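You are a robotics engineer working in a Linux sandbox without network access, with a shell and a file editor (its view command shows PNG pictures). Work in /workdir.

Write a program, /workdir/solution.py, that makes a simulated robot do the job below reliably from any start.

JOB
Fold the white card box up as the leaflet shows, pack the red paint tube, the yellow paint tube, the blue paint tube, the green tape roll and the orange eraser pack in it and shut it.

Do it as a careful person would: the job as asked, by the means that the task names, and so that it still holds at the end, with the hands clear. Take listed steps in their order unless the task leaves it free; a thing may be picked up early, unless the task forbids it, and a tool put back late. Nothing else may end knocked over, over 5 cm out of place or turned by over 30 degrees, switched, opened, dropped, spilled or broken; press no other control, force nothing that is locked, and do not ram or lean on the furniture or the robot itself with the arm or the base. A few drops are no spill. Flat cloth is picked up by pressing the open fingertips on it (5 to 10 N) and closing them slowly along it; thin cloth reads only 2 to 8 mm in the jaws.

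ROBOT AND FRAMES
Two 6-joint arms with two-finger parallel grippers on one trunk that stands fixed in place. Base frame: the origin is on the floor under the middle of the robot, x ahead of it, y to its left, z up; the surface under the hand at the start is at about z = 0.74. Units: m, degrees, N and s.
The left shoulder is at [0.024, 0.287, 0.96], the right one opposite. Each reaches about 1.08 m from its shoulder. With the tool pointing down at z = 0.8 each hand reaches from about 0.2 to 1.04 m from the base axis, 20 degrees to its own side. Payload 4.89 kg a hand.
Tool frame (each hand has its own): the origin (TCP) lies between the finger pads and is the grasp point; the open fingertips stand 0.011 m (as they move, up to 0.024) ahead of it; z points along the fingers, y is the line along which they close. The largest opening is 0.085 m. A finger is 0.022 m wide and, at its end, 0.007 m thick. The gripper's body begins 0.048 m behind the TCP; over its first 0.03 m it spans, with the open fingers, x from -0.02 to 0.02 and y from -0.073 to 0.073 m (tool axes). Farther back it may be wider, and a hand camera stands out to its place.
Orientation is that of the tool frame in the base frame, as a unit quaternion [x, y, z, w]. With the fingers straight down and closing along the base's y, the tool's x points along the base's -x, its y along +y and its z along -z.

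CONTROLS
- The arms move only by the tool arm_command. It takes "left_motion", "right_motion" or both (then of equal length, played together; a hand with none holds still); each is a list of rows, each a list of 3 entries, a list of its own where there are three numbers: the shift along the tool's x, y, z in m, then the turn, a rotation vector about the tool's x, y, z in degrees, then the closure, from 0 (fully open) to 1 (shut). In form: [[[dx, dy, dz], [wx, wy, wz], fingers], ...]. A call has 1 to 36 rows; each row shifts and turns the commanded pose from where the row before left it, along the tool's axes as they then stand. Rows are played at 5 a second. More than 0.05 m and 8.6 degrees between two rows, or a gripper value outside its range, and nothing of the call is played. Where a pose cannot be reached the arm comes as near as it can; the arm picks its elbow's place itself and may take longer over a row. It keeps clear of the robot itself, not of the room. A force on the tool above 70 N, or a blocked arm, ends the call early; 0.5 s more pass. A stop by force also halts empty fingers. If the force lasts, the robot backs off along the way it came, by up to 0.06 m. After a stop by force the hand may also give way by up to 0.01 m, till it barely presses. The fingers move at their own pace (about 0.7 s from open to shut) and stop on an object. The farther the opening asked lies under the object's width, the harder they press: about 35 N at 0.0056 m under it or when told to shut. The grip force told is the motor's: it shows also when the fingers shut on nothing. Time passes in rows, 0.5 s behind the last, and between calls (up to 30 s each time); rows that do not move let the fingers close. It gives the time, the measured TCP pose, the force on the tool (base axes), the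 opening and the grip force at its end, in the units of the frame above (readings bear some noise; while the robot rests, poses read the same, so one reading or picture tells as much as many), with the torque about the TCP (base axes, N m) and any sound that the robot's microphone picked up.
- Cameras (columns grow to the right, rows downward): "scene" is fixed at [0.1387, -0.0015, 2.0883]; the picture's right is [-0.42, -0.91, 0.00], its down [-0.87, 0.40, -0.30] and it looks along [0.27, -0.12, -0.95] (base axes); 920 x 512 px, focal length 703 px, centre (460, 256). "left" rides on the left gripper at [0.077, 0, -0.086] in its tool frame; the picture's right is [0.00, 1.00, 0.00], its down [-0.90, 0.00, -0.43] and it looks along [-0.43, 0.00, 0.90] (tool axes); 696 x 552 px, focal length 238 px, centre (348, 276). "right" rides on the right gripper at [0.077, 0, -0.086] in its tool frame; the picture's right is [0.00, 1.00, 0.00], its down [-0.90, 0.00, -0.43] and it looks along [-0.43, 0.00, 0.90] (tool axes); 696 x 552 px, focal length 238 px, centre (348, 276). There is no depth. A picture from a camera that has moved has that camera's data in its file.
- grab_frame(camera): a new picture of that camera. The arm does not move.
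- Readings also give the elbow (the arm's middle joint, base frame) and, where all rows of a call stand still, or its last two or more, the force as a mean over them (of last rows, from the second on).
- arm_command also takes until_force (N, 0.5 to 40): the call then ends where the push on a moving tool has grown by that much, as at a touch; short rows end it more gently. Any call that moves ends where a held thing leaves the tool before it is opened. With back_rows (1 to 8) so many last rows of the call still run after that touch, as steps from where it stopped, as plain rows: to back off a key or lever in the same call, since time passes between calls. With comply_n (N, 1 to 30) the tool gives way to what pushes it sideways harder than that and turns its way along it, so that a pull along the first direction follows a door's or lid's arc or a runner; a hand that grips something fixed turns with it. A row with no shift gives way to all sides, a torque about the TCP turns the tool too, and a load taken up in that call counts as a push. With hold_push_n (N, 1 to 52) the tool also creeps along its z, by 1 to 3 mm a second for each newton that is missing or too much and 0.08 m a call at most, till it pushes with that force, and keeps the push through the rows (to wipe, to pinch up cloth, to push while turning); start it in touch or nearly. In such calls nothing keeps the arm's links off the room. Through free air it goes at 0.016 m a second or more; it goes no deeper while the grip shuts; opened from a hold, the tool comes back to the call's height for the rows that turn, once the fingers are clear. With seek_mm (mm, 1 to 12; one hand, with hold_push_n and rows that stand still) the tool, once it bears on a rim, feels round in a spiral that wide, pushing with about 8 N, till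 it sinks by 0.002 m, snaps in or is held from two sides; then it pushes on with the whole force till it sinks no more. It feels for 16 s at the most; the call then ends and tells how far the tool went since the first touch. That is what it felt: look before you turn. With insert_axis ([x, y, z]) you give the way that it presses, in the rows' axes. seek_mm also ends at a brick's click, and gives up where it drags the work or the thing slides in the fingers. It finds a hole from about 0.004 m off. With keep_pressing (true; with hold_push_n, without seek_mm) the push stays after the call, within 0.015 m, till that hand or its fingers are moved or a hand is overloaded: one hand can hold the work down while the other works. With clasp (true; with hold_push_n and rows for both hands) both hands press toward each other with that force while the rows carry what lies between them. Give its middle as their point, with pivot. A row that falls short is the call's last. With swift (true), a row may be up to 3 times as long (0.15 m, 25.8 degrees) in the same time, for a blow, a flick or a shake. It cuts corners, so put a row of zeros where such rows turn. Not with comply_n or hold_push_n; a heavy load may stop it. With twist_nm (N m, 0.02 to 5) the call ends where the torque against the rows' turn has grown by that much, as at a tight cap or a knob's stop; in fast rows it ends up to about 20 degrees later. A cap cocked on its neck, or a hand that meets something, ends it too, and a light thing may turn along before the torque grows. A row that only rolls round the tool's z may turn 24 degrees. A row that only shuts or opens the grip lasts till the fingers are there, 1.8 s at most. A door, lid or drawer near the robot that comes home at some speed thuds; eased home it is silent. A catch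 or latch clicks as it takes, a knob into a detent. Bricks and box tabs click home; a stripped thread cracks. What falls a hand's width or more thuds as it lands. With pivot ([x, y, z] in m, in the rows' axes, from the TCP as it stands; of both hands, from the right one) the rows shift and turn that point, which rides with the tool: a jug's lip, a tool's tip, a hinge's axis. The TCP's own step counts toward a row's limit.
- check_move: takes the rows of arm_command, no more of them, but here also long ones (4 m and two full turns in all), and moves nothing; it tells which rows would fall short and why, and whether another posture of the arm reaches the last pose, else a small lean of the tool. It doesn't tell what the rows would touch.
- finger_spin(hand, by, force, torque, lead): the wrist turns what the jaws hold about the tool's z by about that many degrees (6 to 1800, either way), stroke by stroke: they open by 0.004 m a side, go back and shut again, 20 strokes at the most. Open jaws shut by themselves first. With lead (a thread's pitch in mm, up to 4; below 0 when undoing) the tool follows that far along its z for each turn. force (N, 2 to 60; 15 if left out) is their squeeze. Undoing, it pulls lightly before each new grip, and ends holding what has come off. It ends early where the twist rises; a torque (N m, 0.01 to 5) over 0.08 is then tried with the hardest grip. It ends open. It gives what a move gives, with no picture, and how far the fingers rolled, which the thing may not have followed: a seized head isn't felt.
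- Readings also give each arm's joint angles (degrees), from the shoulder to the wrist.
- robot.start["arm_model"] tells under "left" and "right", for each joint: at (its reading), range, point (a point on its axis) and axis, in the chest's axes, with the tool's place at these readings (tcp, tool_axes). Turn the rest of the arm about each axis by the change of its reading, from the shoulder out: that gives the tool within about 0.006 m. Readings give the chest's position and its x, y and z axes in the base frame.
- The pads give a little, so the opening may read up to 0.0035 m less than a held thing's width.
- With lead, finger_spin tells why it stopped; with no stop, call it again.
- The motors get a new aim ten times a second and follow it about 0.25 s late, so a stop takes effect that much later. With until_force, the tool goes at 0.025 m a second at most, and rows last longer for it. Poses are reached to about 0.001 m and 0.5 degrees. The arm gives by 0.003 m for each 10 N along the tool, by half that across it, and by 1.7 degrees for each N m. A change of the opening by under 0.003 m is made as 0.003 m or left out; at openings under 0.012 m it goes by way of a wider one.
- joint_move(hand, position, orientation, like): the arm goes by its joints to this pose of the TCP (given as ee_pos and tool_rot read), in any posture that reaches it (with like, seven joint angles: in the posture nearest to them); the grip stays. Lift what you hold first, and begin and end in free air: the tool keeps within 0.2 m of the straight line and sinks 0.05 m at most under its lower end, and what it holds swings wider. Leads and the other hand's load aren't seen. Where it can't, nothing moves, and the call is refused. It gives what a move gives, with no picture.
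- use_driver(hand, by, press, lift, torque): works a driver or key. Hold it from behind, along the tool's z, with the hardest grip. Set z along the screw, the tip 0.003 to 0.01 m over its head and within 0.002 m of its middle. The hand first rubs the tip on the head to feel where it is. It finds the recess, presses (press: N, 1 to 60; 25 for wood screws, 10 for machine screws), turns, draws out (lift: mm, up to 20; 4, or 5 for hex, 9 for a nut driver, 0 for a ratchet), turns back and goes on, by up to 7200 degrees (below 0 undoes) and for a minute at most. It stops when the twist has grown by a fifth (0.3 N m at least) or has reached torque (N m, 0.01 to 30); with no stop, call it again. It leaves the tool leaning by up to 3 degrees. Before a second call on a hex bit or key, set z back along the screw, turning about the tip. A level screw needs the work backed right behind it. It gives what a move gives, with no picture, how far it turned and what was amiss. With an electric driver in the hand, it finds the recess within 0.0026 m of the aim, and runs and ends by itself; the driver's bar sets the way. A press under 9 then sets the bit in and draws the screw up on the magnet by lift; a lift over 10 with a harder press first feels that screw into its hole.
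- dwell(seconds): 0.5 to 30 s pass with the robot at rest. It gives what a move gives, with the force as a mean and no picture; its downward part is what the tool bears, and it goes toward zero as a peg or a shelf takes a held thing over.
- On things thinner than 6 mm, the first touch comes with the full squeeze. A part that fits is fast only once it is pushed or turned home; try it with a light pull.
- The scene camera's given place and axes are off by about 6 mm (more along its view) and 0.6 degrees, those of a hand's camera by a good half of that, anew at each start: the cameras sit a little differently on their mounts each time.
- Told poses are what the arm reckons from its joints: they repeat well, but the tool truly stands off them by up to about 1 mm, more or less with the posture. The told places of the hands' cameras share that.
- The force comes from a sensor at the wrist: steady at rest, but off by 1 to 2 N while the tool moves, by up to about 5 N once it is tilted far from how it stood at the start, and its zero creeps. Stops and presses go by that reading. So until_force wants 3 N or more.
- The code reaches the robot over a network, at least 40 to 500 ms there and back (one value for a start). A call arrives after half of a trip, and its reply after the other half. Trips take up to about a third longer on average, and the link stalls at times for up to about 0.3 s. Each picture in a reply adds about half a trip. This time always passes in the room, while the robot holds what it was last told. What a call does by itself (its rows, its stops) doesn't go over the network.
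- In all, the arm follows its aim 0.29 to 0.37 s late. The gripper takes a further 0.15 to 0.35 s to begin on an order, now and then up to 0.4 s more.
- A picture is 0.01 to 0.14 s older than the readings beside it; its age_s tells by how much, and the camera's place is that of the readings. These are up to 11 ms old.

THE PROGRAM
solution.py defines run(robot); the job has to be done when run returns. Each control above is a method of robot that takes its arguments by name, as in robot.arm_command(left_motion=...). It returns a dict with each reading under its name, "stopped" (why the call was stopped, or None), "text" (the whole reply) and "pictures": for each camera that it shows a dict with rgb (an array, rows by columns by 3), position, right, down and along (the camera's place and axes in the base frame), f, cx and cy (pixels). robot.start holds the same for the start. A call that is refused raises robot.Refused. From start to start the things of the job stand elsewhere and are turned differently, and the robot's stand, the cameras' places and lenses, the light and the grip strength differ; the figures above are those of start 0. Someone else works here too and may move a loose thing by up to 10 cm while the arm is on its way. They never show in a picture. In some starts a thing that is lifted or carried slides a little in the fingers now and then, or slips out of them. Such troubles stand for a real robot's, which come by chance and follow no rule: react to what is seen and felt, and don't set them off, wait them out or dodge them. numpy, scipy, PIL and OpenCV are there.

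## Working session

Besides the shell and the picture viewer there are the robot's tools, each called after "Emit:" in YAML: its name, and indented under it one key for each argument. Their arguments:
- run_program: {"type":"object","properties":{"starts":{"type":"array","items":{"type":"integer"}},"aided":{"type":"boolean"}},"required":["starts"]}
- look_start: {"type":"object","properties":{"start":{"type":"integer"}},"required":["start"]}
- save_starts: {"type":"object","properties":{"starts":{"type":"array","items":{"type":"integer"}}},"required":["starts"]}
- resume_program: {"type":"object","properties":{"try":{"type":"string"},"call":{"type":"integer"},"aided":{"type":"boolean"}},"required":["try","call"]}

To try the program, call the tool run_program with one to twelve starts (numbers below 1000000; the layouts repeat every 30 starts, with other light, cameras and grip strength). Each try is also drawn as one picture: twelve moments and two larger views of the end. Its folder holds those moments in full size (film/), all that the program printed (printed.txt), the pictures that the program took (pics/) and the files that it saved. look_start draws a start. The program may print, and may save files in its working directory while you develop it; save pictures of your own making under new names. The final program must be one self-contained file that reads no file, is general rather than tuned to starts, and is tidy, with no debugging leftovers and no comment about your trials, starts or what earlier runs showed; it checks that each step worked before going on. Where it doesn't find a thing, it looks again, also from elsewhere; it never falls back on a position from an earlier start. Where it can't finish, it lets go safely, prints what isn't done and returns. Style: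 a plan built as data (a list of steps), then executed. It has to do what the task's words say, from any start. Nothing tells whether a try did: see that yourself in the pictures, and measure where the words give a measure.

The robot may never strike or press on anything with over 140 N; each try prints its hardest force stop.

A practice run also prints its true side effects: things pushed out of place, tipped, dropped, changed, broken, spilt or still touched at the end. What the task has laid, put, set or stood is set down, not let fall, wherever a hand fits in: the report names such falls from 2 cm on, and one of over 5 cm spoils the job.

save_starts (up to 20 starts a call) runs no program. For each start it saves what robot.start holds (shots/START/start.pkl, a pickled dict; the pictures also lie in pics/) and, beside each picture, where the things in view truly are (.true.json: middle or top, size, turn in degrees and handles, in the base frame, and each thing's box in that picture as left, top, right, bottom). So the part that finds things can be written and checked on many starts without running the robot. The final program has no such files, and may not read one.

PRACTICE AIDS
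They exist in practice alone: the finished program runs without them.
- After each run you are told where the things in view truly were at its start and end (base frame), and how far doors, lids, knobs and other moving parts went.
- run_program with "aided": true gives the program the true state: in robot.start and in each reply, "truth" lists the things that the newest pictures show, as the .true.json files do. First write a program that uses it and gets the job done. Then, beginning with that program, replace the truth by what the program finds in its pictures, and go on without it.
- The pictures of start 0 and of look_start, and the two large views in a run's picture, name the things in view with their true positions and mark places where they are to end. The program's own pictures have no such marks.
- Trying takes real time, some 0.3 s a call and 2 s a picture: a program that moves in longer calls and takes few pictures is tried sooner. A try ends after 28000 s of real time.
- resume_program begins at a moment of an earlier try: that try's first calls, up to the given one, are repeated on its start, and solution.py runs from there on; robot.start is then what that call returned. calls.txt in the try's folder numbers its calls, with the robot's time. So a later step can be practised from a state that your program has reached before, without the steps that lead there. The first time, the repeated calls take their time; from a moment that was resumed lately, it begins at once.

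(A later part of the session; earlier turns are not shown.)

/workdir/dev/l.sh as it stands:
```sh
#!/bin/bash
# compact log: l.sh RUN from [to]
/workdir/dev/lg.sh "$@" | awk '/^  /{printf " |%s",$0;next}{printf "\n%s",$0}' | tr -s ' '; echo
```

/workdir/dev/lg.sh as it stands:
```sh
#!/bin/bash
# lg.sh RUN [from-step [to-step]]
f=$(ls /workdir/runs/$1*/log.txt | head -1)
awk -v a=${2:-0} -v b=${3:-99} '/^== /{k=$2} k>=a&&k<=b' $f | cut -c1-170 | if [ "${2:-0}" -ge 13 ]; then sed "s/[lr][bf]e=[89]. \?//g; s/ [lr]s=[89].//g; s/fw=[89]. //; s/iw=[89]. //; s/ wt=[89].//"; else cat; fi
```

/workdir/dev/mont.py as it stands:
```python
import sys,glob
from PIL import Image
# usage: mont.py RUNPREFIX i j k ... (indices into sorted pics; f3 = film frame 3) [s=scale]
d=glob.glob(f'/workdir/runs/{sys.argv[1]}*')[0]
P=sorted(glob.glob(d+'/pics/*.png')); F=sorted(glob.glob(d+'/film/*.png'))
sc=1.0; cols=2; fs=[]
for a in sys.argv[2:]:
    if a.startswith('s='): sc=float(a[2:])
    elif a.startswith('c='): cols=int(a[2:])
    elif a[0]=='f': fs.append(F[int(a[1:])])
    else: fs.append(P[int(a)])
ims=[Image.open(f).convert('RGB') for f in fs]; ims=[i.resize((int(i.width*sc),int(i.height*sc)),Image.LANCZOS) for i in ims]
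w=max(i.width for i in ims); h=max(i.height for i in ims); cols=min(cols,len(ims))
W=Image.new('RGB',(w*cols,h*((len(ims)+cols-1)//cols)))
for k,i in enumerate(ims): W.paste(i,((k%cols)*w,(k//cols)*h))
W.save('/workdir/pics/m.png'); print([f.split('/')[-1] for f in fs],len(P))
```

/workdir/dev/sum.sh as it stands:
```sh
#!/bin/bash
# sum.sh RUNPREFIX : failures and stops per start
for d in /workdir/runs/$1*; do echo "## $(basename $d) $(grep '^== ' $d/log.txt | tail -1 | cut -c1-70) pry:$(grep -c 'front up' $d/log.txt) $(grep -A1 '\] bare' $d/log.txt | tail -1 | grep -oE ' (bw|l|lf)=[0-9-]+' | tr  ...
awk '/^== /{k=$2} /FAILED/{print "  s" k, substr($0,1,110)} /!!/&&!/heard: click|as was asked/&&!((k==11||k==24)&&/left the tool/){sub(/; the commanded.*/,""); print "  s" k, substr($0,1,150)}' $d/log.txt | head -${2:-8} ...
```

Emit:
run_program:
  starts: [26,31,33,34,35,36,37]
  aided: true

```text
start 26: the program ran to its end; ended at 876 s after 427 calls; force stops 0; side effects: none; picture: runs/070_start26/film.png
truly, at the start (base frame, m): white card box middle [0.678, 0.05, 0.741], turned -91.0 degrees; red paint tube middle [0.53, 0.396, 0.75], turned 13.0 degrees; white card box inside top [0.68, 0.05, 0.743], turned -91.0 degrees; yellow paint tube middle [0.719, 0.25, 0.75], turned -174.0 degrees; blue paint tube middle [0.764, 0.363, 0.75], turned 119.0 degrees; green tape roll middle [0.514, -0.141, 0.749], turned 37.0 degrees; orange eraser pack middle [0.625, -0.223, 0.749], turned 156.0 degrees; brass thumb nut middle [0.585, 0.462, 0.754], turned 90.0 degrees; brass thumb nut middle [0.535, 0.462, 0.754], turned 90.0 degrees; leather washer middle [0.635, 0.462, 0.758], turned 90.0 degrees; fittings board middle [0.645, 0.462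, 0.749], turned -90.0 degrees; leather washer middle [0.685, 0.462, 0.758], turned 90.0 degrees; brass post bar middle [0.742, 0.462, 0.778], turned -90.0 degrees; purple journal section middle [0.611, 0.605, 0.756], turned -90.0 degrees; orange journal section middle [0.523, 0.605, 0.756], turned -90.0 degrees; drying rest middle [0.655, 0.605, 0.747], turned -90.0 degrees
truly, at the end (base frame, m): white card box middle [0.535, 0.023, 0.741], turned -90.0 degrees; red paint tube middle [0.536, 0.091, 0.753], turned -2.0 degrees; white card box inside top [0.537, 0.023, 0.743], turned -90.0 degrees; yellow paint tube middle [0.539, 0.051, 0.753], turned -180.0 degrees; blue paint tube middle [0.539, -0.039, 0.753], turned 179.0 degrees; green tape roll middle [0.575, 0.007, 0.752], turned 117.0 degrees; orange eraser pack middle [0.513, 0.003, 0.752], turned -90.0 degrees; brass thumb nut middle [0.535, 0.462, 0.754], turned 90.0 degrees; orange journal section middle [0.523, 0.605, 0.756], turned -90.0 degrees; brass thumb nut middle [0.585, 0.462, 0.754], turned 90.0 degrees; purple journal section middle [0.611, 0.605, 0.756], turned -90.0 degrees; leather washer middle [0.635, 0.462, 0.758], turned 90.0 degrees; fittings board middle [0.645, 0.462, 0.749], turned -90.0 degrees; leather washer middle [0.685, 0.462, 0.758], turned 90.0 degrees; drying rest middle [0.655, 0.605, 0.747], turned -90.0 degrees; red journal section middle [0.699, 0.605, 0.756], turned -90.0 degrees
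truly, parts that move: white card box left front ear turns from 90 (shut) to 0 (open) degrees: -0 at the start, -44.6 to 153.6 on the way, 89.6 at the end; white card box right front ear turns from 90 (shut) to 0 (open) degrees: -0 at the start, -35.7 to 151.9 on the way, 89.6 at the end; white card box left side turns from 90 (shut) to 0 (open) degrees: 0 at the start, 0 to 150.6 on the way, 89.2 at the end; white card box right side turns from 90 (shut) to 0 (open) degrees: 0 at the start, 0 to 148.4 on the way, 89.4 at the end; white card box front wall turns from 90 (shut) to 0 (open) degrees: -0 at the start, -0 to 92.3 on the way, 89.3 at the end; white card box back wall turns from 90 (shut) to 0 (open) degrees: -0 at the start, -0.3 to 90.7 on the way, 87.4 at the end; white card box wall top turns from 90 (shut) to 0 (open) degrees: -0 at the start, -0 to 98.3 on the way, 89.4 at the end; white card box inner wall turns from 90 (shut) to 0 (open) degrees: 0 at the start, -1.2 to 109.4 on the way, 89.7 at the end

start 31: the program ran to its end; ended at 853 s after 427 calls; force stops 0; side effects: none; picture: runs/070_start31/film.png
truly, at the start (base frame, m): white card box middle [0.63, -0.017, 0.741], turned -91.0 degrees; red paint tube middle [0.558, 0.167, 0.75], turned -161.0 degrees; white card box inside top [0.631, -0.017, 0.743], turned -91.0 degrees; yellow paint tube middle [0.579, 0.262, 0.75], turned 31.0 degrees; blue paint tube middle [0.79, 0.311, 0.75], turned 148.0 degrees; green tape roll middle [0.501, -0.303, 0.749], turned -47.0 degrees; orange eraser pack middle [0.605, -0.234, 0.749], turned 153.0 degrees; brass post bar middle [0.692, 0.412, 0.778], turned -90.0 degrees; leather washer middle [0.635, 0.412,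 0.758], turned 90.0 degrees; leather washer middle [0.585, 0.412, 0.758], turned 90.0 degrees; fittings board middle [0.595, 0.412, 0.749], turned -90.0 degrees; brass thumb nut middle [0.535, 0.412, 0.754], turned 90.0 degrees; white card box right front ear middle [0.534, -0.135, 0.741], turned to -0.0 degrees (shut 90.0, open 0.0); white card box right side middle [0.628, -0.136, 0.741], turned to 0.0 degrees (shut 90.0, open 0.0); white card box left back ear middle [0.722, 0.101, 0.741], turned to 0.0 degrees (shut 90.0, open 0.0); white card box left side middle [0.631, 0.102, 0.741], turned to 0.0 degrees (shut 90.0, open 0.0)
truly, at the end (base frame, m): white card box middle [0.488, -0.017, 0.741], turned -91.0 degrees; red paint tube middle [0.492, 0.049, 0.753], turned 177.0 degrees; white card box inside top [0.49, -0.017, 0.743], turned -91.0 degrees; yellow paint tube middle [0.487, 0.013, 0.753], turned 0.0 degrees; blue paint tube middle [0.491, -0.078, 0.753], turned -180.0 degrees; green tape roll middle [0.525, -0.035, 0.752], turned 43.0 degrees; orange eraser pack middle [0.466, -0.033, 0.752], turned -91.0 degrees; orange journal section middle [0.473, 0.555, 0.756], turned -90.0 degrees; brass thumb nut middle [0.485, 0.412, 0.754], turned 90.0 degrees; brass thumb nut middle [0.535, 0.412, 0.754], turned 90.0 degrees; purple journal section middle [0.561, 0.555, 0.756], turned -90.0 degrees; leather washer middle [0.585, 0.412, 0.758], turned 90.0 degrees; drying rest middle [0.605, 0.555, 0.747], turned -90.0 degrees; fittings board middle [0.595, 0.412, 0.749], turned -90.0 degrees; leather washer middle [0.635, 0.412, 0.758], turned 90.0 degrees; red journal section middle [0.649, 0.555, 0.756], turned -90.0 degrees
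truly, parts that move: white card box right front ear turns from 90 (shut) to 0 (open) degrees: -0 at the start, -43.8 to 152.8 on the way, 89.6 at the end; white card box right side turns from 90 (shut) to 0 (open) degrees: 0 at the start, 0 to 150.4 on the way, 90.9 at the end; white card box left back ear turns from 90 (shut) to 0 (open) degrees: 0 at the start, -44.7 to 160.8 on the way, 89.4 at the end; white card box left side turns from 90 (shut) to 0 (open) degrees: 0 at the start, 0 to 150.6 on the way, 90.9 at the end; white card box right back ear turns from 90 (shut) to 0 (open) degrees: 0 at the start, -43.7 to 157.2 on the way, 89.4 at the end; white card box front wall turns from 90 (shut) to 0 (open) degrees: -0 at the start, -0 to 92 on the way, 89.4 at the end; white card box back wall turns from 90 (shut) to 0 (open) degrees: -0 at the start, -0.1 to 88.8 on the way, 87.4 at the end; white card box wall top turns from 90 (shut) to 0 (open) degrees: -0 at the start, -0 to 98.3 on the way, 93.9 at the end

start 33: the program ran to its end; ended at 1070 s after 476 calls; force stops 0; side effects: none; picture: runs/070_start33/film.png
truly, at the start (base frame, m): white card box middle [0.594, -0.084, 0.741], turned -95.0 degrees; red paint tube middle [0.642, 0.116, 0.75], turned 151.0 degrees; white card box inside top [0.596, -0.084, 0.743], turned -95.0 degrees; yellow paint tube middle [0.518, 0.128, 0.75], turned -84.0 degrees; blue paint tube middle [0.434, 0.157, 0.75], turned 59.0 degrees; green tape roll middle [0.641, -0.282, 0.749], turned -50.0 degrees; orange eraser pack middle [0.754, -0.283, 0.749], turned -90.0 degrees; brass post bar middle [0.692, 0.312, 0.778], turned -90.0 degrees; leather washer middle [0.635, 0.312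, 0.758], turned 90.0 degrees; leather washer middle [0.585, 0.312, 0.758], turned 90.0 degrees; fittings board middle [0.595, 0.312, 0.749], turned -90.0 degrees; brass thumb nut middle [0.535, 0.312, 0.754], turned 90.0 degrees; brass thumb nut middle [0.485, 0.312, 0.754], turned 90.0 degrees; white card box right side middle [0.584, -0.203, 0.741], turned to 0.0 degrees (shut 90.0, open 0.0); white card box right back ear middle [0.675, -0.211, 0.741], turned to 0.0 degrees (shut 90.0, open 0.0); white card box left side middle [0.605, 0.035, 0.741], turned to 0.0 degrees (shut 90.0, open 0.0)
truly, at the end (base frame, m): white card box middle [0.479, -0.071, 0.741], turned -90.0 degrees; red paint tube middle [0.483, -0.004, 0.753], turned -179.0 degrees; white card box inside top [0.481, -0.071, 0.743], turned -90.0 degrees; yellow paint tube middle [0.478, -0.043, 0.753], turned -1.0 degrees; blue paint tube middle [0.478, -0.131, 0.753], turned 0.0 degrees; green tape roll middle [0.516, -0.086, 0.752], turned 44.0 degrees; orange eraser pack middle [0.456, -0.086, 0.752], turned -90.0 degrees; orange journal section middle [0.473, 0.455, 0.756], turned -90.0 degrees; purple journal section middle [0.561, 0.455, 0.756], turned -90.0 degrees; black back cover middle [0.48, 0.68, 0.756], turned -90.0 degrees; brass thumb nut middle [0.485, 0.312, 0.754], turned 90.0 degrees; drying rest middle [0.48, 0.68, 0.747], turned -90.0 degrees; drying rest middle [0.605, 0.455, 0.747], turned -90.0 degrees; brass thumb nut middle [0.535, 0.312, 0.754], turned 90.0 degrees; red journal section middle [0.649, 0.455, 0.756], turned -90.0 degrees; leather washer middle [0.585, 0.312, 0.758], turned 90.0 degrees
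truly, parts that move: white card box right side turns from 90 (shut) to 0 (open) degrees: 0 at the start, 0 to 151.2 on the way, 91 at the end; white card box right back ear turns from 90 (shut) to 0 (open) degrees: 0 at the start, -47.1 to 158.6 on the way, 89.8 at the end; white card box left side turns from 90 (shut) to 0 (open) degrees: 0 at the start, 0 to 152.1 on the way, 91 at the end; white card box right front ear turns from 90 (shut) to 0 (open) degrees: -0 at the start, -47.1 to 149.5 on the way, 89.6 at the end; white card box front wall turns from 90 (shut) to 0 (open) degrees: -0 at the start, -0 to 91.6 on the way, 89.3 at the end; white card box back wall turns from 90 (shut) to 0 (open) degrees: -0 at the start, -0.1 to 90.7 on the way, 87.4 at the end; white card box wall top turns from 90 (shut) to 0 (open) degrees: -0 at the start, -0 to 98.2 on the way, 89.9 at the end; white card box inner wall turns from 90 (shut) to 0 (open) degrees: 0 at the start, -1 to 100.1 on the way, 89.2 at the end

start 34: the program ran to its end; ended at 931 s after 468 calls; force stops 0; side effects: none; picture: runs/070_start34/film.png
truly, at the start (base frame, m): white card box middle [0.534, 0.071, 0.741], turned -56.0 degrees; red paint tube middle [0.435, 0.3, 0.75], turned 107.0 degrees; white card box inside top [0.535, 0.072, 0.743], turned -56.0 degrees; yellow paint tube middle [0.528, 0.356, 0.75], turned -65.0 degrees; blue paint tube middle [0.347, 0.253, 0.75], turned 69.0 degrees; green tape roll middle [0.473, -0.185, 0.749], turned -1.0 degrees; orange eraser pack middle [0.609, -0.143, 0.749], turned 112.0 degrees; white card box right front ear middle [0.522, -0.08, 0.741], turned to -0.0 degrees (shut 90.0, open 0.0); brass post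 bar middle [0.592, 0.462, 0.778], turned -90.0 degrees; white card box right side middle [0.6, -0.028, 0.741], turned to 0.0 degrees (shut 90.0, open 0.0); leather washer middle [0.535, 0.462, 0.758], turned 90.0 degrees; white card box left lid wing middle [0.623, 0.262, 0.741], turned to 0.0 degrees (shut 90.0, open 0.0); leather washer middle [0.485, 0.462, 0.758], turned 90.0 degrees; white card box wall top middle [0.436, 0.006, 0.741], turned to -0.0 degrees (shut 90.0, open 0.0); white card box front wall middle [0.457, 0.02, 0.741], turned to -0.0 degrees (shut 90.0, open 0.0); white card box inner wall middle [0.415, -0.009, 0.741], turned to 0.0 degrees (shut 90.0, open 0.0)
truly, at the end (base frame, m): white card box middle [0.451, 0.037, 0.741], turned -90.0 degrees; red paint tube middle [0.455, 0.104, 0.753], turned -179.0 degrees; white card box inside top [0.452, 0.037, 0.743], turned -90.0 degrees; yellow paint tube middle [0.449, 0.065, 0.753], turned -1.0 degrees; blue paint tube middle [0.451, -0.023, 0.753], turned 1.0 degrees; green tape roll middle [0.489, 0.022, 0.752], turned 74.0 degrees; orange eraser pack middle [0.428, 0.022, 0.752], turned -90.0 degrees; brass thumb nut middle [0.385, 0.462, 0.754], turned 90.0 degrees; brass thumb nut middle [0.435, 0.462, 0.754], turned 90.0 degrees; leather washer middle [0.485, 0.462, 0.758], turned 90.0 degrees; orange journal section middle [0.373, 0.605, 0.756], turned -90.0 degrees; purple journal section middle [0.461, 0.605, 0.756], turned -90.0 degrees; fittings board middle [0.495, 0.462, 0.749], turned -90.0 degrees; leather washer middle [0.535, 0.462, 0.758], turned 90.0 degrees; drying rest middle [0.505, 0.605, 0.747], turned -90.0 degrees; red journal section middle [0.549, 0.605, 0.756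], turned -90.0 degrees
truly, parts that move: white card box right front ear turns from 90 (shut) to 0 (open) degrees: -0 at the start, -48.9 to 151.3 on the way, 89.6 at the end; white card box right side turns from 90 (shut) to 0 (open) degrees: 0 at the start, 0 to 151.8 on the way, 89.5 at the end; white card box left lid wing turns from 90 (shut) to 0 (open) degrees: 0 at the start, 0 to 164.7 on the way, 97.2 at the end; white card box wall top turns from 90 (shut) to 0 (open) degrees: -0 at the start, -0 to 98.2 on the way, 91.7 at the end; white card box front wall turns from 90 (shut) to 0 (open) degrees: -0 at the start, -0 to 92.4 on the way, 89.3 at the end; white card box inner wall turns from 90 (shut) to 0 (open) degrees: 0 at the start, -1 to 109.2 on the way, 87.4 at the end; white card box left back ear turns from 90 (shut) to 0 (open) degrees: 0 at the start, -46.4 to 161.5 on the way, 89.4 at the end; white card box left side turns from 90 (shut) to 0 (open) degrees: 0 at the start, 0 to 151 on the way, 89.5 at the end
pack the red paint tube: the red paint tube is not between the fingers

start 35: the program ran to its end; ended at 915 s after 430 calls; force stops 0; side effects: none; picture: runs/070_start35/film.png
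truly, at the start (base frame, m): white card box middle [0.5, 0.029, 0.741], turned -81.0 degrees; red paint tube middle [0.398, 0.214, 0.75], turned -16.0 degrees; white card box inside top [0.502, 0.029, 0.743], turned -81.0 degrees; yellow paint tube middle [0.607, 0.223, 0.75], turned -8.0 degrees; blue paint tube middle [0.481, 0.346, 0.75], turned 164.0 degrees; green tape roll middle [0.678, -0.27, 0.749], turned 57.0 degrees; orange eraser pack middle [0.64, -0.145, 0.749], turned 77.0 degrees; brass post bar middle [0.592, 0.412, 0.778], turned -90.0 degrees; leather washer middle [0.535, 0.412, 0.758], turned 90.0 degrees; leather washer middle [0.485, 0.412, 0.758], turned 90.0 degrees; pink journal section middle [0.637, 0.555, 0.756], turned -90.0 degrees; white card box right back ear middle [0.608, -0.074, 0.741], turned to 0.0 degrees (shut 90.0, open 0.0); fittings board middle [0.495, 0.412, 0.749], turned -90.0 degrees; white card box right side middle [0.519, -0.088, 0.741], turned to 0.0 degrees (shut 90.0, open 0.0); red journal section middle [0.549, 0.555, 0.756], turned -90.0 degrees; white card box right lid wing middle [0.696, -0.05, 0.741], turned to 0.0 degrees (shut 90.0, open 0.0)
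truly, at the end (base frame, m): white card box middle [0.382, -0.017, 0.741], turned -90.0 degrees; red paint tube middle [0.381, 0.049, 0.753], turned -2.0 degrees; white card box inside top [0.384, -0.017, 0.743], turned -90.0 degrees; yellow paint tube middle [0.38, 0.011, 0.753], turned -1.0 degrees; blue paint tube middle [0.386, -0.078, 0.753], turned -179.0 degrees; green tape roll middle [0.42, -0.034, 0.752], turned 144.0 degrees; orange eraser pack middle [0.359, -0.033, 0.752], turned 89.0 degrees; purple journal section middle [0.461, 0.555, 0.756], turned -90.0 degrees; brass thumb nut middle [0.435, 0.412, 0.754], turned 90.0 degrees; leather washer middle [0.485, 0.412, 0.758], turned 90.0 degrees; drying rest middle [0.505, 0.555, 0.747], turned -90.0 degrees; fittings board middle [0.495, 0.412, 0.749], turned -90.0 degrees; leather washer middle [0.535, 0.412, 0.758], turned 90.0 degrees; red journal section middle [0.549, 0.555, 0.756], turned -90.0 degrees; brass post bar middle [0.592, 0.412, 0.778], turned -90.0 degrees; pink journal section middle [0.637, 0.555, 0.756], turned -90.0 degrees
truly, parts that move: white card box right back ear turns from 90 (shut) to 0 (open) degrees: 0 at the start, -45 to 159.9 on the way, 89.8 at the end; white card box right side turns from 90 (shut) to 0 (open) degrees: 0 at the start, 0 to 150.7 on the way, 90.3 at the end; white card box right lid wing turns from 90 (shut) to 0 (open) degrees: 0 at the start, 0 to 164.1 on the way, 97 at the end; white card box left back ear turns from 90 (shut) to 0 (open) degrees: 0 at the start, -48 to 160.9 on the way, 89.9 at the end; white card box left lid wing turns from 90 (shut) to 0 (open) degrees: 0 at the start, 0 to 166.2 on the way, 98.2 at the end; white card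 box left side turns from 90 (shut) to 0 (open) degrees: 0 at the start, 0 to 151.5 on the way, 91.1 at the end; white card box front wall turns from 90 (shut) to 0 (open) degrees: -0 at the start, -0 to 91.9 on the way, 89.3 at the end; white card box wall top turns from 90 (shut) to 0 (open) degrees: -0 at the start, -0 to 97.7 on the way, 90.1 at the end

start 36: the program ran to its end; ended at 434 s after 234 calls; force stops 1, the hardest at 70 N; side effects: none; picture: runs/070_start36/film.png
truly, at the start (base frame, m): white card box middle [0.495, 0.14, 0.741], turned -104.0 degrees; red paint tube middle [0.381, 0.356, 0.75], turned -67.0 degrees; white card box inside top [0.497, 0.14, 0.743], turned -104.0 degrees; yellow paint tube middle [0.682, 0.32, 0.75], turned -71.0 degrees; blue paint tube middle [0.601, 0.427, 0.75], turned 3.0 degrees; green tape roll middle [0.359, -0.057, 0.749], turned 152.0 degrees; orange eraser pack middle [0.449, -0.129, 0.749], turned -76.0 degrees; brass post bar middle [0.592, 0.512, 0.778], turned -90.0 degrees; white card box right back ear middle [0.556, 0.003, 0.741], turned to 0.0 degrees (shut 90.0, open 0.0); white card box right lid wing middle [0.646, -0.008, 0.741], turned to 0.0 degrees (shut 90.0, open 0.0); leather washer middle [0.535, 0.512, 0.758], turned 90.0 degrees; white card box right side middle [0.467, 0.025, 0.741], turned to 0.0 degrees (shut 90.0, open 0.0); leather washer middle [0.485, 0.512, 0.758], turned 90.0 degrees; white card box lid middle [0.669, 0.099, 0.741], turned to -0.0 degrees (shut 90.0, open 0.0); white card box back wall middle [0.584, 0.119, 0.741], turned to -0.0 degrees (shut 90.0, open 0.0); fittings board middle [0.495, 0.512, 0.749], turned -90.0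 degrees
truly, at the end (base frame, m): white card box middle [0.49, 0.138, 0.741], turned -104.0 degrees; red paint tube middle [0.381, 0.356, 0.75], turned -67.0 degrees; white card box inside top [0.491, 0.137, 0.743], turned -104.0 degrees; yellow paint tube middle [0.682, 0.32, 0.75], turned -71.0 degrees; blue paint tube middle [0.601, 0.427, 0.75], turned 3.0 degrees; green tape roll middle [0.366, -0.185, 0.749], turned 152.0 degrees; orange eraser pack middle [0.46, -0.183, 0.749], turned 104.0 degrees; white card box inner wall middle [0.364, 0.169, 0.783], turned to 1.4 degrees (shut 90.0, open 0.0); white card box right back ear middle [0.535, 0.05, 0.767], turned to 92.8 degrees (shut 90.0, open 0.0); white card box right side middle [0.466, 0.041, 0.764], turned to 81.9 degrees (shut 90.0, open 0.0); white card box wall top middle [0.382, 0.164, 0.766], turned to 10.8 degrees (shut 90.0, open 0.0); white card box right front ear middle [0.408, 0.084, 0.768], turned to 87.7 degrees (shut 90.0, open 0.0); white card box front wall middle [0.403, 0.159, 0.753], turned to 29.6 degrees (shut 90.0, open 0.0); white card box back wall middle [0.579, 0.116, 0.742], turned to 0.0 degrees (shut 90.0, open 0.0); white card box left back ear middle [0.57, 0.195, 0.767], turned to 93.4 degrees (shut 90.0, open 0.0); white card box left front ear middle [0.443, 0.223, 0.768], turned to 90.2 degrees (shut 90.0, open 0.0)
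truly, parts that move: white card box right back ear turns from 90 (shut) to 0 (open) degrees: 0 at the start, -49.3 to 159 on the way, 92.8 at the end; white card box right lid wing turns from 90 (shut) to 0 (open) degrees: 0 at the start, 0 to 0 on the way, 0 at the end; white card box right side turns from 90 (shut) to 0 (open) degrees: 0 at the start, 0 to 151.9 on the way, 81.9 at the end; white card box lid turns from 90 (shut) to 0 (open) degrees: -0 at the start, -0 to -0 on the way, -0 at the end; white card box back wall turns from 90 (shut) to 0 (open) degrees: -0 at the start, -0 to -0 on the way, 0 at the end; white card box left side turns from 90 (shut) to 0 (open) degrees: 0 at the start, 0 to 150.7 on the way, 81.5 at the end; white card box left back ear turns from 90 (shut) to 0 (open) degrees: 0 at the start, -45.1 to 160.8 on the way, 93.4 at the end; white card box left front ear turns from 90 (shut) to 0 (open) degrees: -0 at the start, -45.2 to 154.6 on the way, 90.2 at the end
fold and lock the front wall: a move was stopped: out of reach
fold and lock the front wall: a move was stopped: out of reach
fold and lock the front wall: a move was stopped: out of reach
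fold and lock the front wall: a move was stopped: stopped in row 3 (left hand): the force on the tool passed its limit at 70 N (the readings are from after the stop); the commanded pose is now the measured one
Not done: fold and lock the front wall; clear the way for the lid; square the tray up; stand the back wall and the lid up; fold the lid's left wing; fold the lid's right wing; fold the lid's flap; pack the red paint tube; pack the yellow paint tube; pack the blue paint tube; pack the green tape roll; pack the orange eraser pack; check that all five things are in the box; shut the lid; take the hands away

start 37: the program ran to its end; ended at 1039 s after 449 calls; force stops 0; side effects: none; picture: runs/070_start37/film.png
truly, at the start (base frame, m): white card box middle [0.568, -0.109, 0.741], turned -114.0 degrees; red paint tube middle [0.508, 0.113, 0.75], turned -40.0 degrees; white card box inside top [0.57, -0.11, 0.743], turned -114.0 degrees; yellow paint tube middle [0.744, 0.105, 0.75], turned 38.0 degrees; blue paint tube middle [0.655, 0.177, 0.75], turned -112.0 degrees; green tape roll middle [0.451, -0.325, 0.749], turned -81.0 degrees; orange eraser pack middle [0.399, -0.241, 0.749], turned 99.0 degrees; leather washer middle [0.585, 0.312, 0.758], turned 90.0 degrees; leather washer middle [0.535, 0.312, 0.758], turned 90.0 degrees; brass post bar middle [0.642, 0.312, 0.778], turned -90.0 degrees; white card box left front ear middle [0.53, 0.038, 0.741], turned to -0.0 degrees (shut 90.0, open 0.0); fittings board middle [0.545, 0.312, 0.749], turned -90.0 degrees; brass thumb nut middle [0.485, 0.312, 0.754], turned 90.0 degrees; white card box left side middle [0.617, 0.0, 0.741], turned to 0.0 degrees (shut 90.0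, open 0.0); brass thumb nut middle [0.435, 0.312, 0.754], turned 90.0 degrees; white card box right back ear middle [0.604, -0.255, 0.741], turned to 0.0 degrees (shut 90.0, open 0.0)
truly, at the end (base frame, m): white card box middle [0.45, -0.068, 0.741], turned -89.0 degrees; red paint tube middle [0.448, -0.003, 0.753], turned 2.0 degrees; white card box inside top [0.452, -0.068, 0.743], turned -89.0 degrees; yellow paint tube middle [0.448, -0.039, 0.753], turned 2.0 degrees; blue paint tube middle [0.454, -0.129, 0.753], turned 179.0 degrees; green tape roll middle [0.49, -0.084, 0.752], turned 15.0 degrees; orange eraser pack middle [0.429, -0.088, 0.752], turned -89.0 degrees; orange journal section middle [0.423, 0.455, 0.756], turned -90.0 degrees; purple journal section middle [0.511, 0.455, 0.756], turned -90.0 degrees; drying rest middle [0.555, 0.455, 0.747], turned -90.0 degrees; black back cover middle [0.43, 0.68, 0.756], turned -90.0 degrees; brass thumb nut middle [0.435, 0.312, 0.754], turned 90.0 degrees; drying rest middle [0.43, 0.68, 0.747], turned -90.0 degrees; red journal section middle [0.599, 0.455, 0.756], turned -90.0 degrees; brass thumb nut middle [0.485, 0.312, 0.754], turned 90.0 degrees; leather washer middle [0.535, 0.312, 0.758], turned 90.0 degrees
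truly, parts that move: white card box left front ear turns from 90 (shut) to 0 (open) degrees: -0 at the start, -48.1 to 151 on the way, 89.6 at the end; white card box left side turns from 90 (shut) to 0 (open) degrees: 0 at the start, 0 to 151.5 on the way, 91.1 at the end; white card box right back ear turns from 90 (shut) to 0 (open) degrees: 0 at the start, -46.5 to 160.5 on the way, 89.4 at the end; white card box right side turns from 90 (shut) to 0 (open) degrees: 0 at the start, 0 to 151.1 on the way, 90.2 at the end; white card box back wall turns from 90 (shut) to 0 (open) degrees: -0 at the start, -0.1 to 89.2 on the way, 87.3 at the end; white card box front wall turns from 90 (shut) to 0 (open) degrees: -0 at the start, -0 to 91.7 on the way, 89.3 at the end; white card box wall top turns from 90 (shut) to 0 (open) degrees: -0 at the start, -0 to 98.2 on the way, 90.7 at the end; white card box inner wall turns from 90 (shut) to 0 (open) degrees: 0 at the start, -1.2 to 109.3 on the way, 88.4 at the end
```

```bash
cd /workdir; dev/sum.sh 070
```

```text
## 070_start26 == 25 take the hands away @call 425 t=871 pry:1  bw=87 l=94 lf=86
## 070_start31 == 25 take the hands away @call 425 t=848 pry:1  bw=87 l=95 lf=85
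## 070_start33 == 25 take the hands away @call 474 t=1064 pry:1  bw=87 l=94 lf=85
## 070_start34 == 25 take the hands away @call 466 t=926 pry:1  bw=88 l=94 lf=86
  s18 [274] FAILED the red paint tube is not between the fingers
## 070_start35 == 25 take the hands away @call 428 t=910 pry:1  bw=87 l=94 lf=86
## 070_start36 == 11 fold and lock the front wall @call 138 t=269 pry:0 
  s11 [157] !!  left hand out of reach, approached as far as the arm can: row 8 (row 8: the arm would meet the robot's body; short by 0.002 m and 7.0 degree
  s11 [157] FAILED a move was stopped: out of reach
  s11 [188] !!  left hand out of reach, approached as far as the arm can: row 8 (row 8: the arm would meet the robot's body; short by 0.001 m and 4.0 degree
  s11 [188] FAILED a move was stopped: out of reach
  s11 [209] !!  left hand out of reach, approached as far as the arm can: row 8 (row 8: the arm would meet the robot's body; short by 0.002 m and 7.0 degree
  s11 [209] FAILED a move was stopped: out of reach
  s11 [231] !! stopped in row 3 (left hand): the force on the tool passed its limit at 70 N (the readings are from after the stop)
  s11 [232] FAILED a move was stopped: stopped in row 3 (left hand): the force on the tool passed its limit at 70 N 
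## 070_start37 == 25 take the hands away @call 447 t=1033 pry:1  bw=87 l=94 lf=86
```

```bash
cd /workdir; F='s/(lbe|lfe|ls|rbe|rfe|rs)=-?[0-9]+ ?//g'; dev/l.sh 070_start36 11 12 | sed -E "$F" | cut -c1-190 | grep -v "sight" | head -40; grep room runs/070_start36/log.txt; cat dev/reach.py | head -50
```

```text
== 11 fold and lock the front wall @call 138 t=269
[145] hold right r tip(38.7 0.6 6.8) e(-1.0 3.7 11.2) F(-0.5 2.4 25.5) w0.0
[150] feel 3.5 l tip(0.2 -175.2 0.1) e(0.2 -3.2 0.6) F(1.2 -12.0 6.6) w0.0
[150] hinge [ -0. -68.7 1.5]
[151] first l tip(-0.6 -158.8 39.8) e(-0.6 -1.3 0.4) F(0.2 -7.7 3.3) w0.0 | true (-0.5 1.1 -0.6) fw=7 iw=15 wt=25
[153] second l tip(-0.6 -139.2 55.4) e(-0.7 -0.0 -0.1) F(1.1 -2.8 0.1) w0.0 | true (-0.5 1.1 -0.6) fw=29 iw=11 wt=25
[157] !! left hand out of reach, approached as far as the arm can: row 8 (row 8: the arm would meet the robot's body; short by 0.002 m and 7.0 degrees)
[157] FAILED a move was stopped: out of reach
[174] hold right r tip(38.5 0.5 7.0) e(-1.6 3.5 11.3) F(-2.2 1.8 25.7) w0.0
[179] feel 3.5 l tip(-0.6 -170.8 -0.1) e(-0.5 0.9 0.4) F(0.1 0.3 2.7) w0.0
[180] feel 6.5 l tip(-0.6 -168.2 0.0) e(-0.5 0.5 0.5) F(-1.5 -0.7 2.8) w0.0
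[181] feel 9.5 l tip(-0.5 -167.2 0.7) e(-0.4 -1.5 1.2) F(-1.0 -8.4 5.7) w0.0
[181] hinge [ 0. -61. 1.5]
[182] first l tip(-1.0 -149.1 39.3) e(-1.0 0.6 -0.1) F(0.5 -0.3 0.0) w0.0 | true (0.1 -1.8 -0.3) fw=35 iw=2 wt=12
[184] second l tip(0.5 -131.6 56.0) e(0.5 -0.3 0.4) F(-0.2 0.1 -0.3) w0.0 | true (0.1 -1.8 -0.3) fw=44 iw=4 wt=15
[188] !! left hand out of reach, approached as far as the arm can: row 8 (row 8: the arm would meet the robot's body; short by 0.001 m and 4.0 degrees)
[188] FAILED a move was stopped: out of reach
[196] hold right r tip(37.8 1.1 6.7) e(-1.4 4.3 11.1) F(-0.2 4.2 27.1) w0.0
[201] feel 3.5 l tip(0.2 -171.1 -0.1) e(0.1 0.5 0.4) F(0.3 0.6 2.1) w0.0
[202] feel 6.5 l tip(0.2 -168.2 -0.2) e(0.1 0.4 0.3) F(-0.5 -1.3 6.1) w0.0
[203] feel 9.5 l tip(0.0 -165.3 0.1) e(-0.1 0.3 0.6) F(-0.7 0.3 1.5) w0.0
[204] feel 12.5 l tip(0.0 -162.1 0.0) e(-0.0 0.5 0.5) F(0.4 0.4 2.8) w0.0
[205] second l tip(0.5 -139.3 55.0) e(0.5 0.1 -0.5) F(0.3 0.1 -0.1) w0.0 | true (-1.2 -0.8 -0.3) fw=41 iw=2 wt=12
[209] !! left hand out of reach, approached as far as the arm can: row 8 (row 8: the arm would meet the robot's body; short by 0.002 m and 7.0 degrees)
[209] FAILED a move was stopped: out of reach
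[226] hold right r tip(38.5 1.5 6.9) e(-0.9 3.6 11.3) F(0.1 2.4 25.2) w0.0
[231] !! stopped in row 3 (left hand): the force on the tool passed its limit at 70 N (the readings are from after the stop); the commanded pose is now the mea 
[231] restore right
[232] FAILED a move was stopped: stopped in row 3 (left hand): the force on the tool passed its limit at 70 N (the readings are from after the stop); the commanded pose i
[5] room [ 304.1 -261.5  832.1  486.5]
== 5 make room for the other folds @call 80 t=141
import numpy as np
def ik(hand, place, axes):
    """(reach margin mm, joint4 point, wrist centre, joint5 angle from 90)"""
    s = 1 if hand == 'right' else -1
    base = np.array([60., -420. * s, 960.]); z = axes[:, 2]
    W = place - 242 * z; d = W - base; r = np.hypot(*d[:2])
    q1 = np.arctan2(d[1], d[0]) - s * np.arcsin(134 / r)
    u = np.array([np.cos(q1), np.sin(q1), 0]); v = np.array([-np.sin(q1), np.cos(q1), 0])
    a5 = np.cross(z, v); a5 /= np.linalg.norm(a5)
    P = W - 100 * a5; e = P - base
    return 816.5 - np.hypot(e @ u, e[2]), P, W, np.degrees(np.arcsin(z @ v))
```

```bash
cd /workdir; sed -n '207,234p' runs/070_start36/calls.txt | tr '\n' ';'; echo; tail -12 runs/070_start36/log.txt | cut -c1-260; ls runs/070_start36/ runs/070_start36/film; python3 dev/mont.py 070_start36 -1 f11 f10 s=0.55
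```

```text
207 394.1 s dwell;208 395.9 s arm_command;209 398.3 s arm_command;210 399.4 s arm_command;211 400.7 s arm_command;212 402.8 s arm_command;213 403.9 s dwell;214 404.0 s grab_frame;215 408.0 s arm_command;216 409.1 s dwell;217 409.2 s grab_frame;218 412.8 s arm_command;219 413.9 s dwell;220 414.0 s grab_frame;221 415.2 s dwell;222 415.3 s grab_frame;223 419.6 s arm_command;224 420.9 s arm_command;225 422.4 s arm_command;226 423.3 s arm_command;227 424.4 s dwell;228 424.5 s grab_frame;229 428.2 s arm_command;230 429.3 s arm_command;231 430.6 s arm_command;232 431.9 s arm_command;233 433.2 s arm_command;234 434.4 s arm_command;
[209] !!  left hand out of reach, approached as far as the arm can: row 8 (row 8: the arm would meet the robot's body; short by 0.002 m and 7.0 degrees)
[209] FAILED a move was stopped: out of reach
[214] sight None n63/72 eig3 bare0.00 bloat-0.12 rms0.25
      true (0.0 -1.5 -0.3)  fw=30 iw=1 lbe=94 lfe=90 rbe=93 rfe=88 rs=82 wt=11
[217] sight None n33/35 eig2 bare0.00 bloat-0.13 rms0.21
      true (0.0 -1.5 -0.3)  fw=30 lbe=94 lfe=90 ls=82 rbe=93 rfe=88 rs=82
[226] hold right r tip(38.5 1.5 6.9) e(-0.9 3.6 11.3) F(0.1 2.4 25.2) w0.0
[228] sight None n55/72 eig3 bare0.00 bloat-0.33 rms0.30
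      true (0.7 -2.2 -0.2)  fw=30 lbe=94 lfe=90 ls=82 rbe=93 rfe=88 rs=82 wt=11
[231] !! stopped in row 3 (left hand): the force on the tool passed its limit at 70 N (the readings are from after the stop); the commanded pose is now the mea 
[231] restore right
[232] FAILED a move was stopped: stopped in row 3 (left hand): the force on the tool passed its limit at 70 N (the readings are from after the stop); the commanded pose is now the measured one
runs/070_start36/:
calls.txt
film
film.png
log.txt
pics
printed.txt
solution.py
states.pkl

runs/070_start36/film:
00_0s.png
01_25s.png
02_47s.png
03_74s.png
04_98s.png
05_119s.png
06_157s.png
07_193s.png
08_247s.png
09_311s.png
10_363s.png
11_434s.png
['267_left.png', '11_434s.png', '10_363s.png'] 43
```

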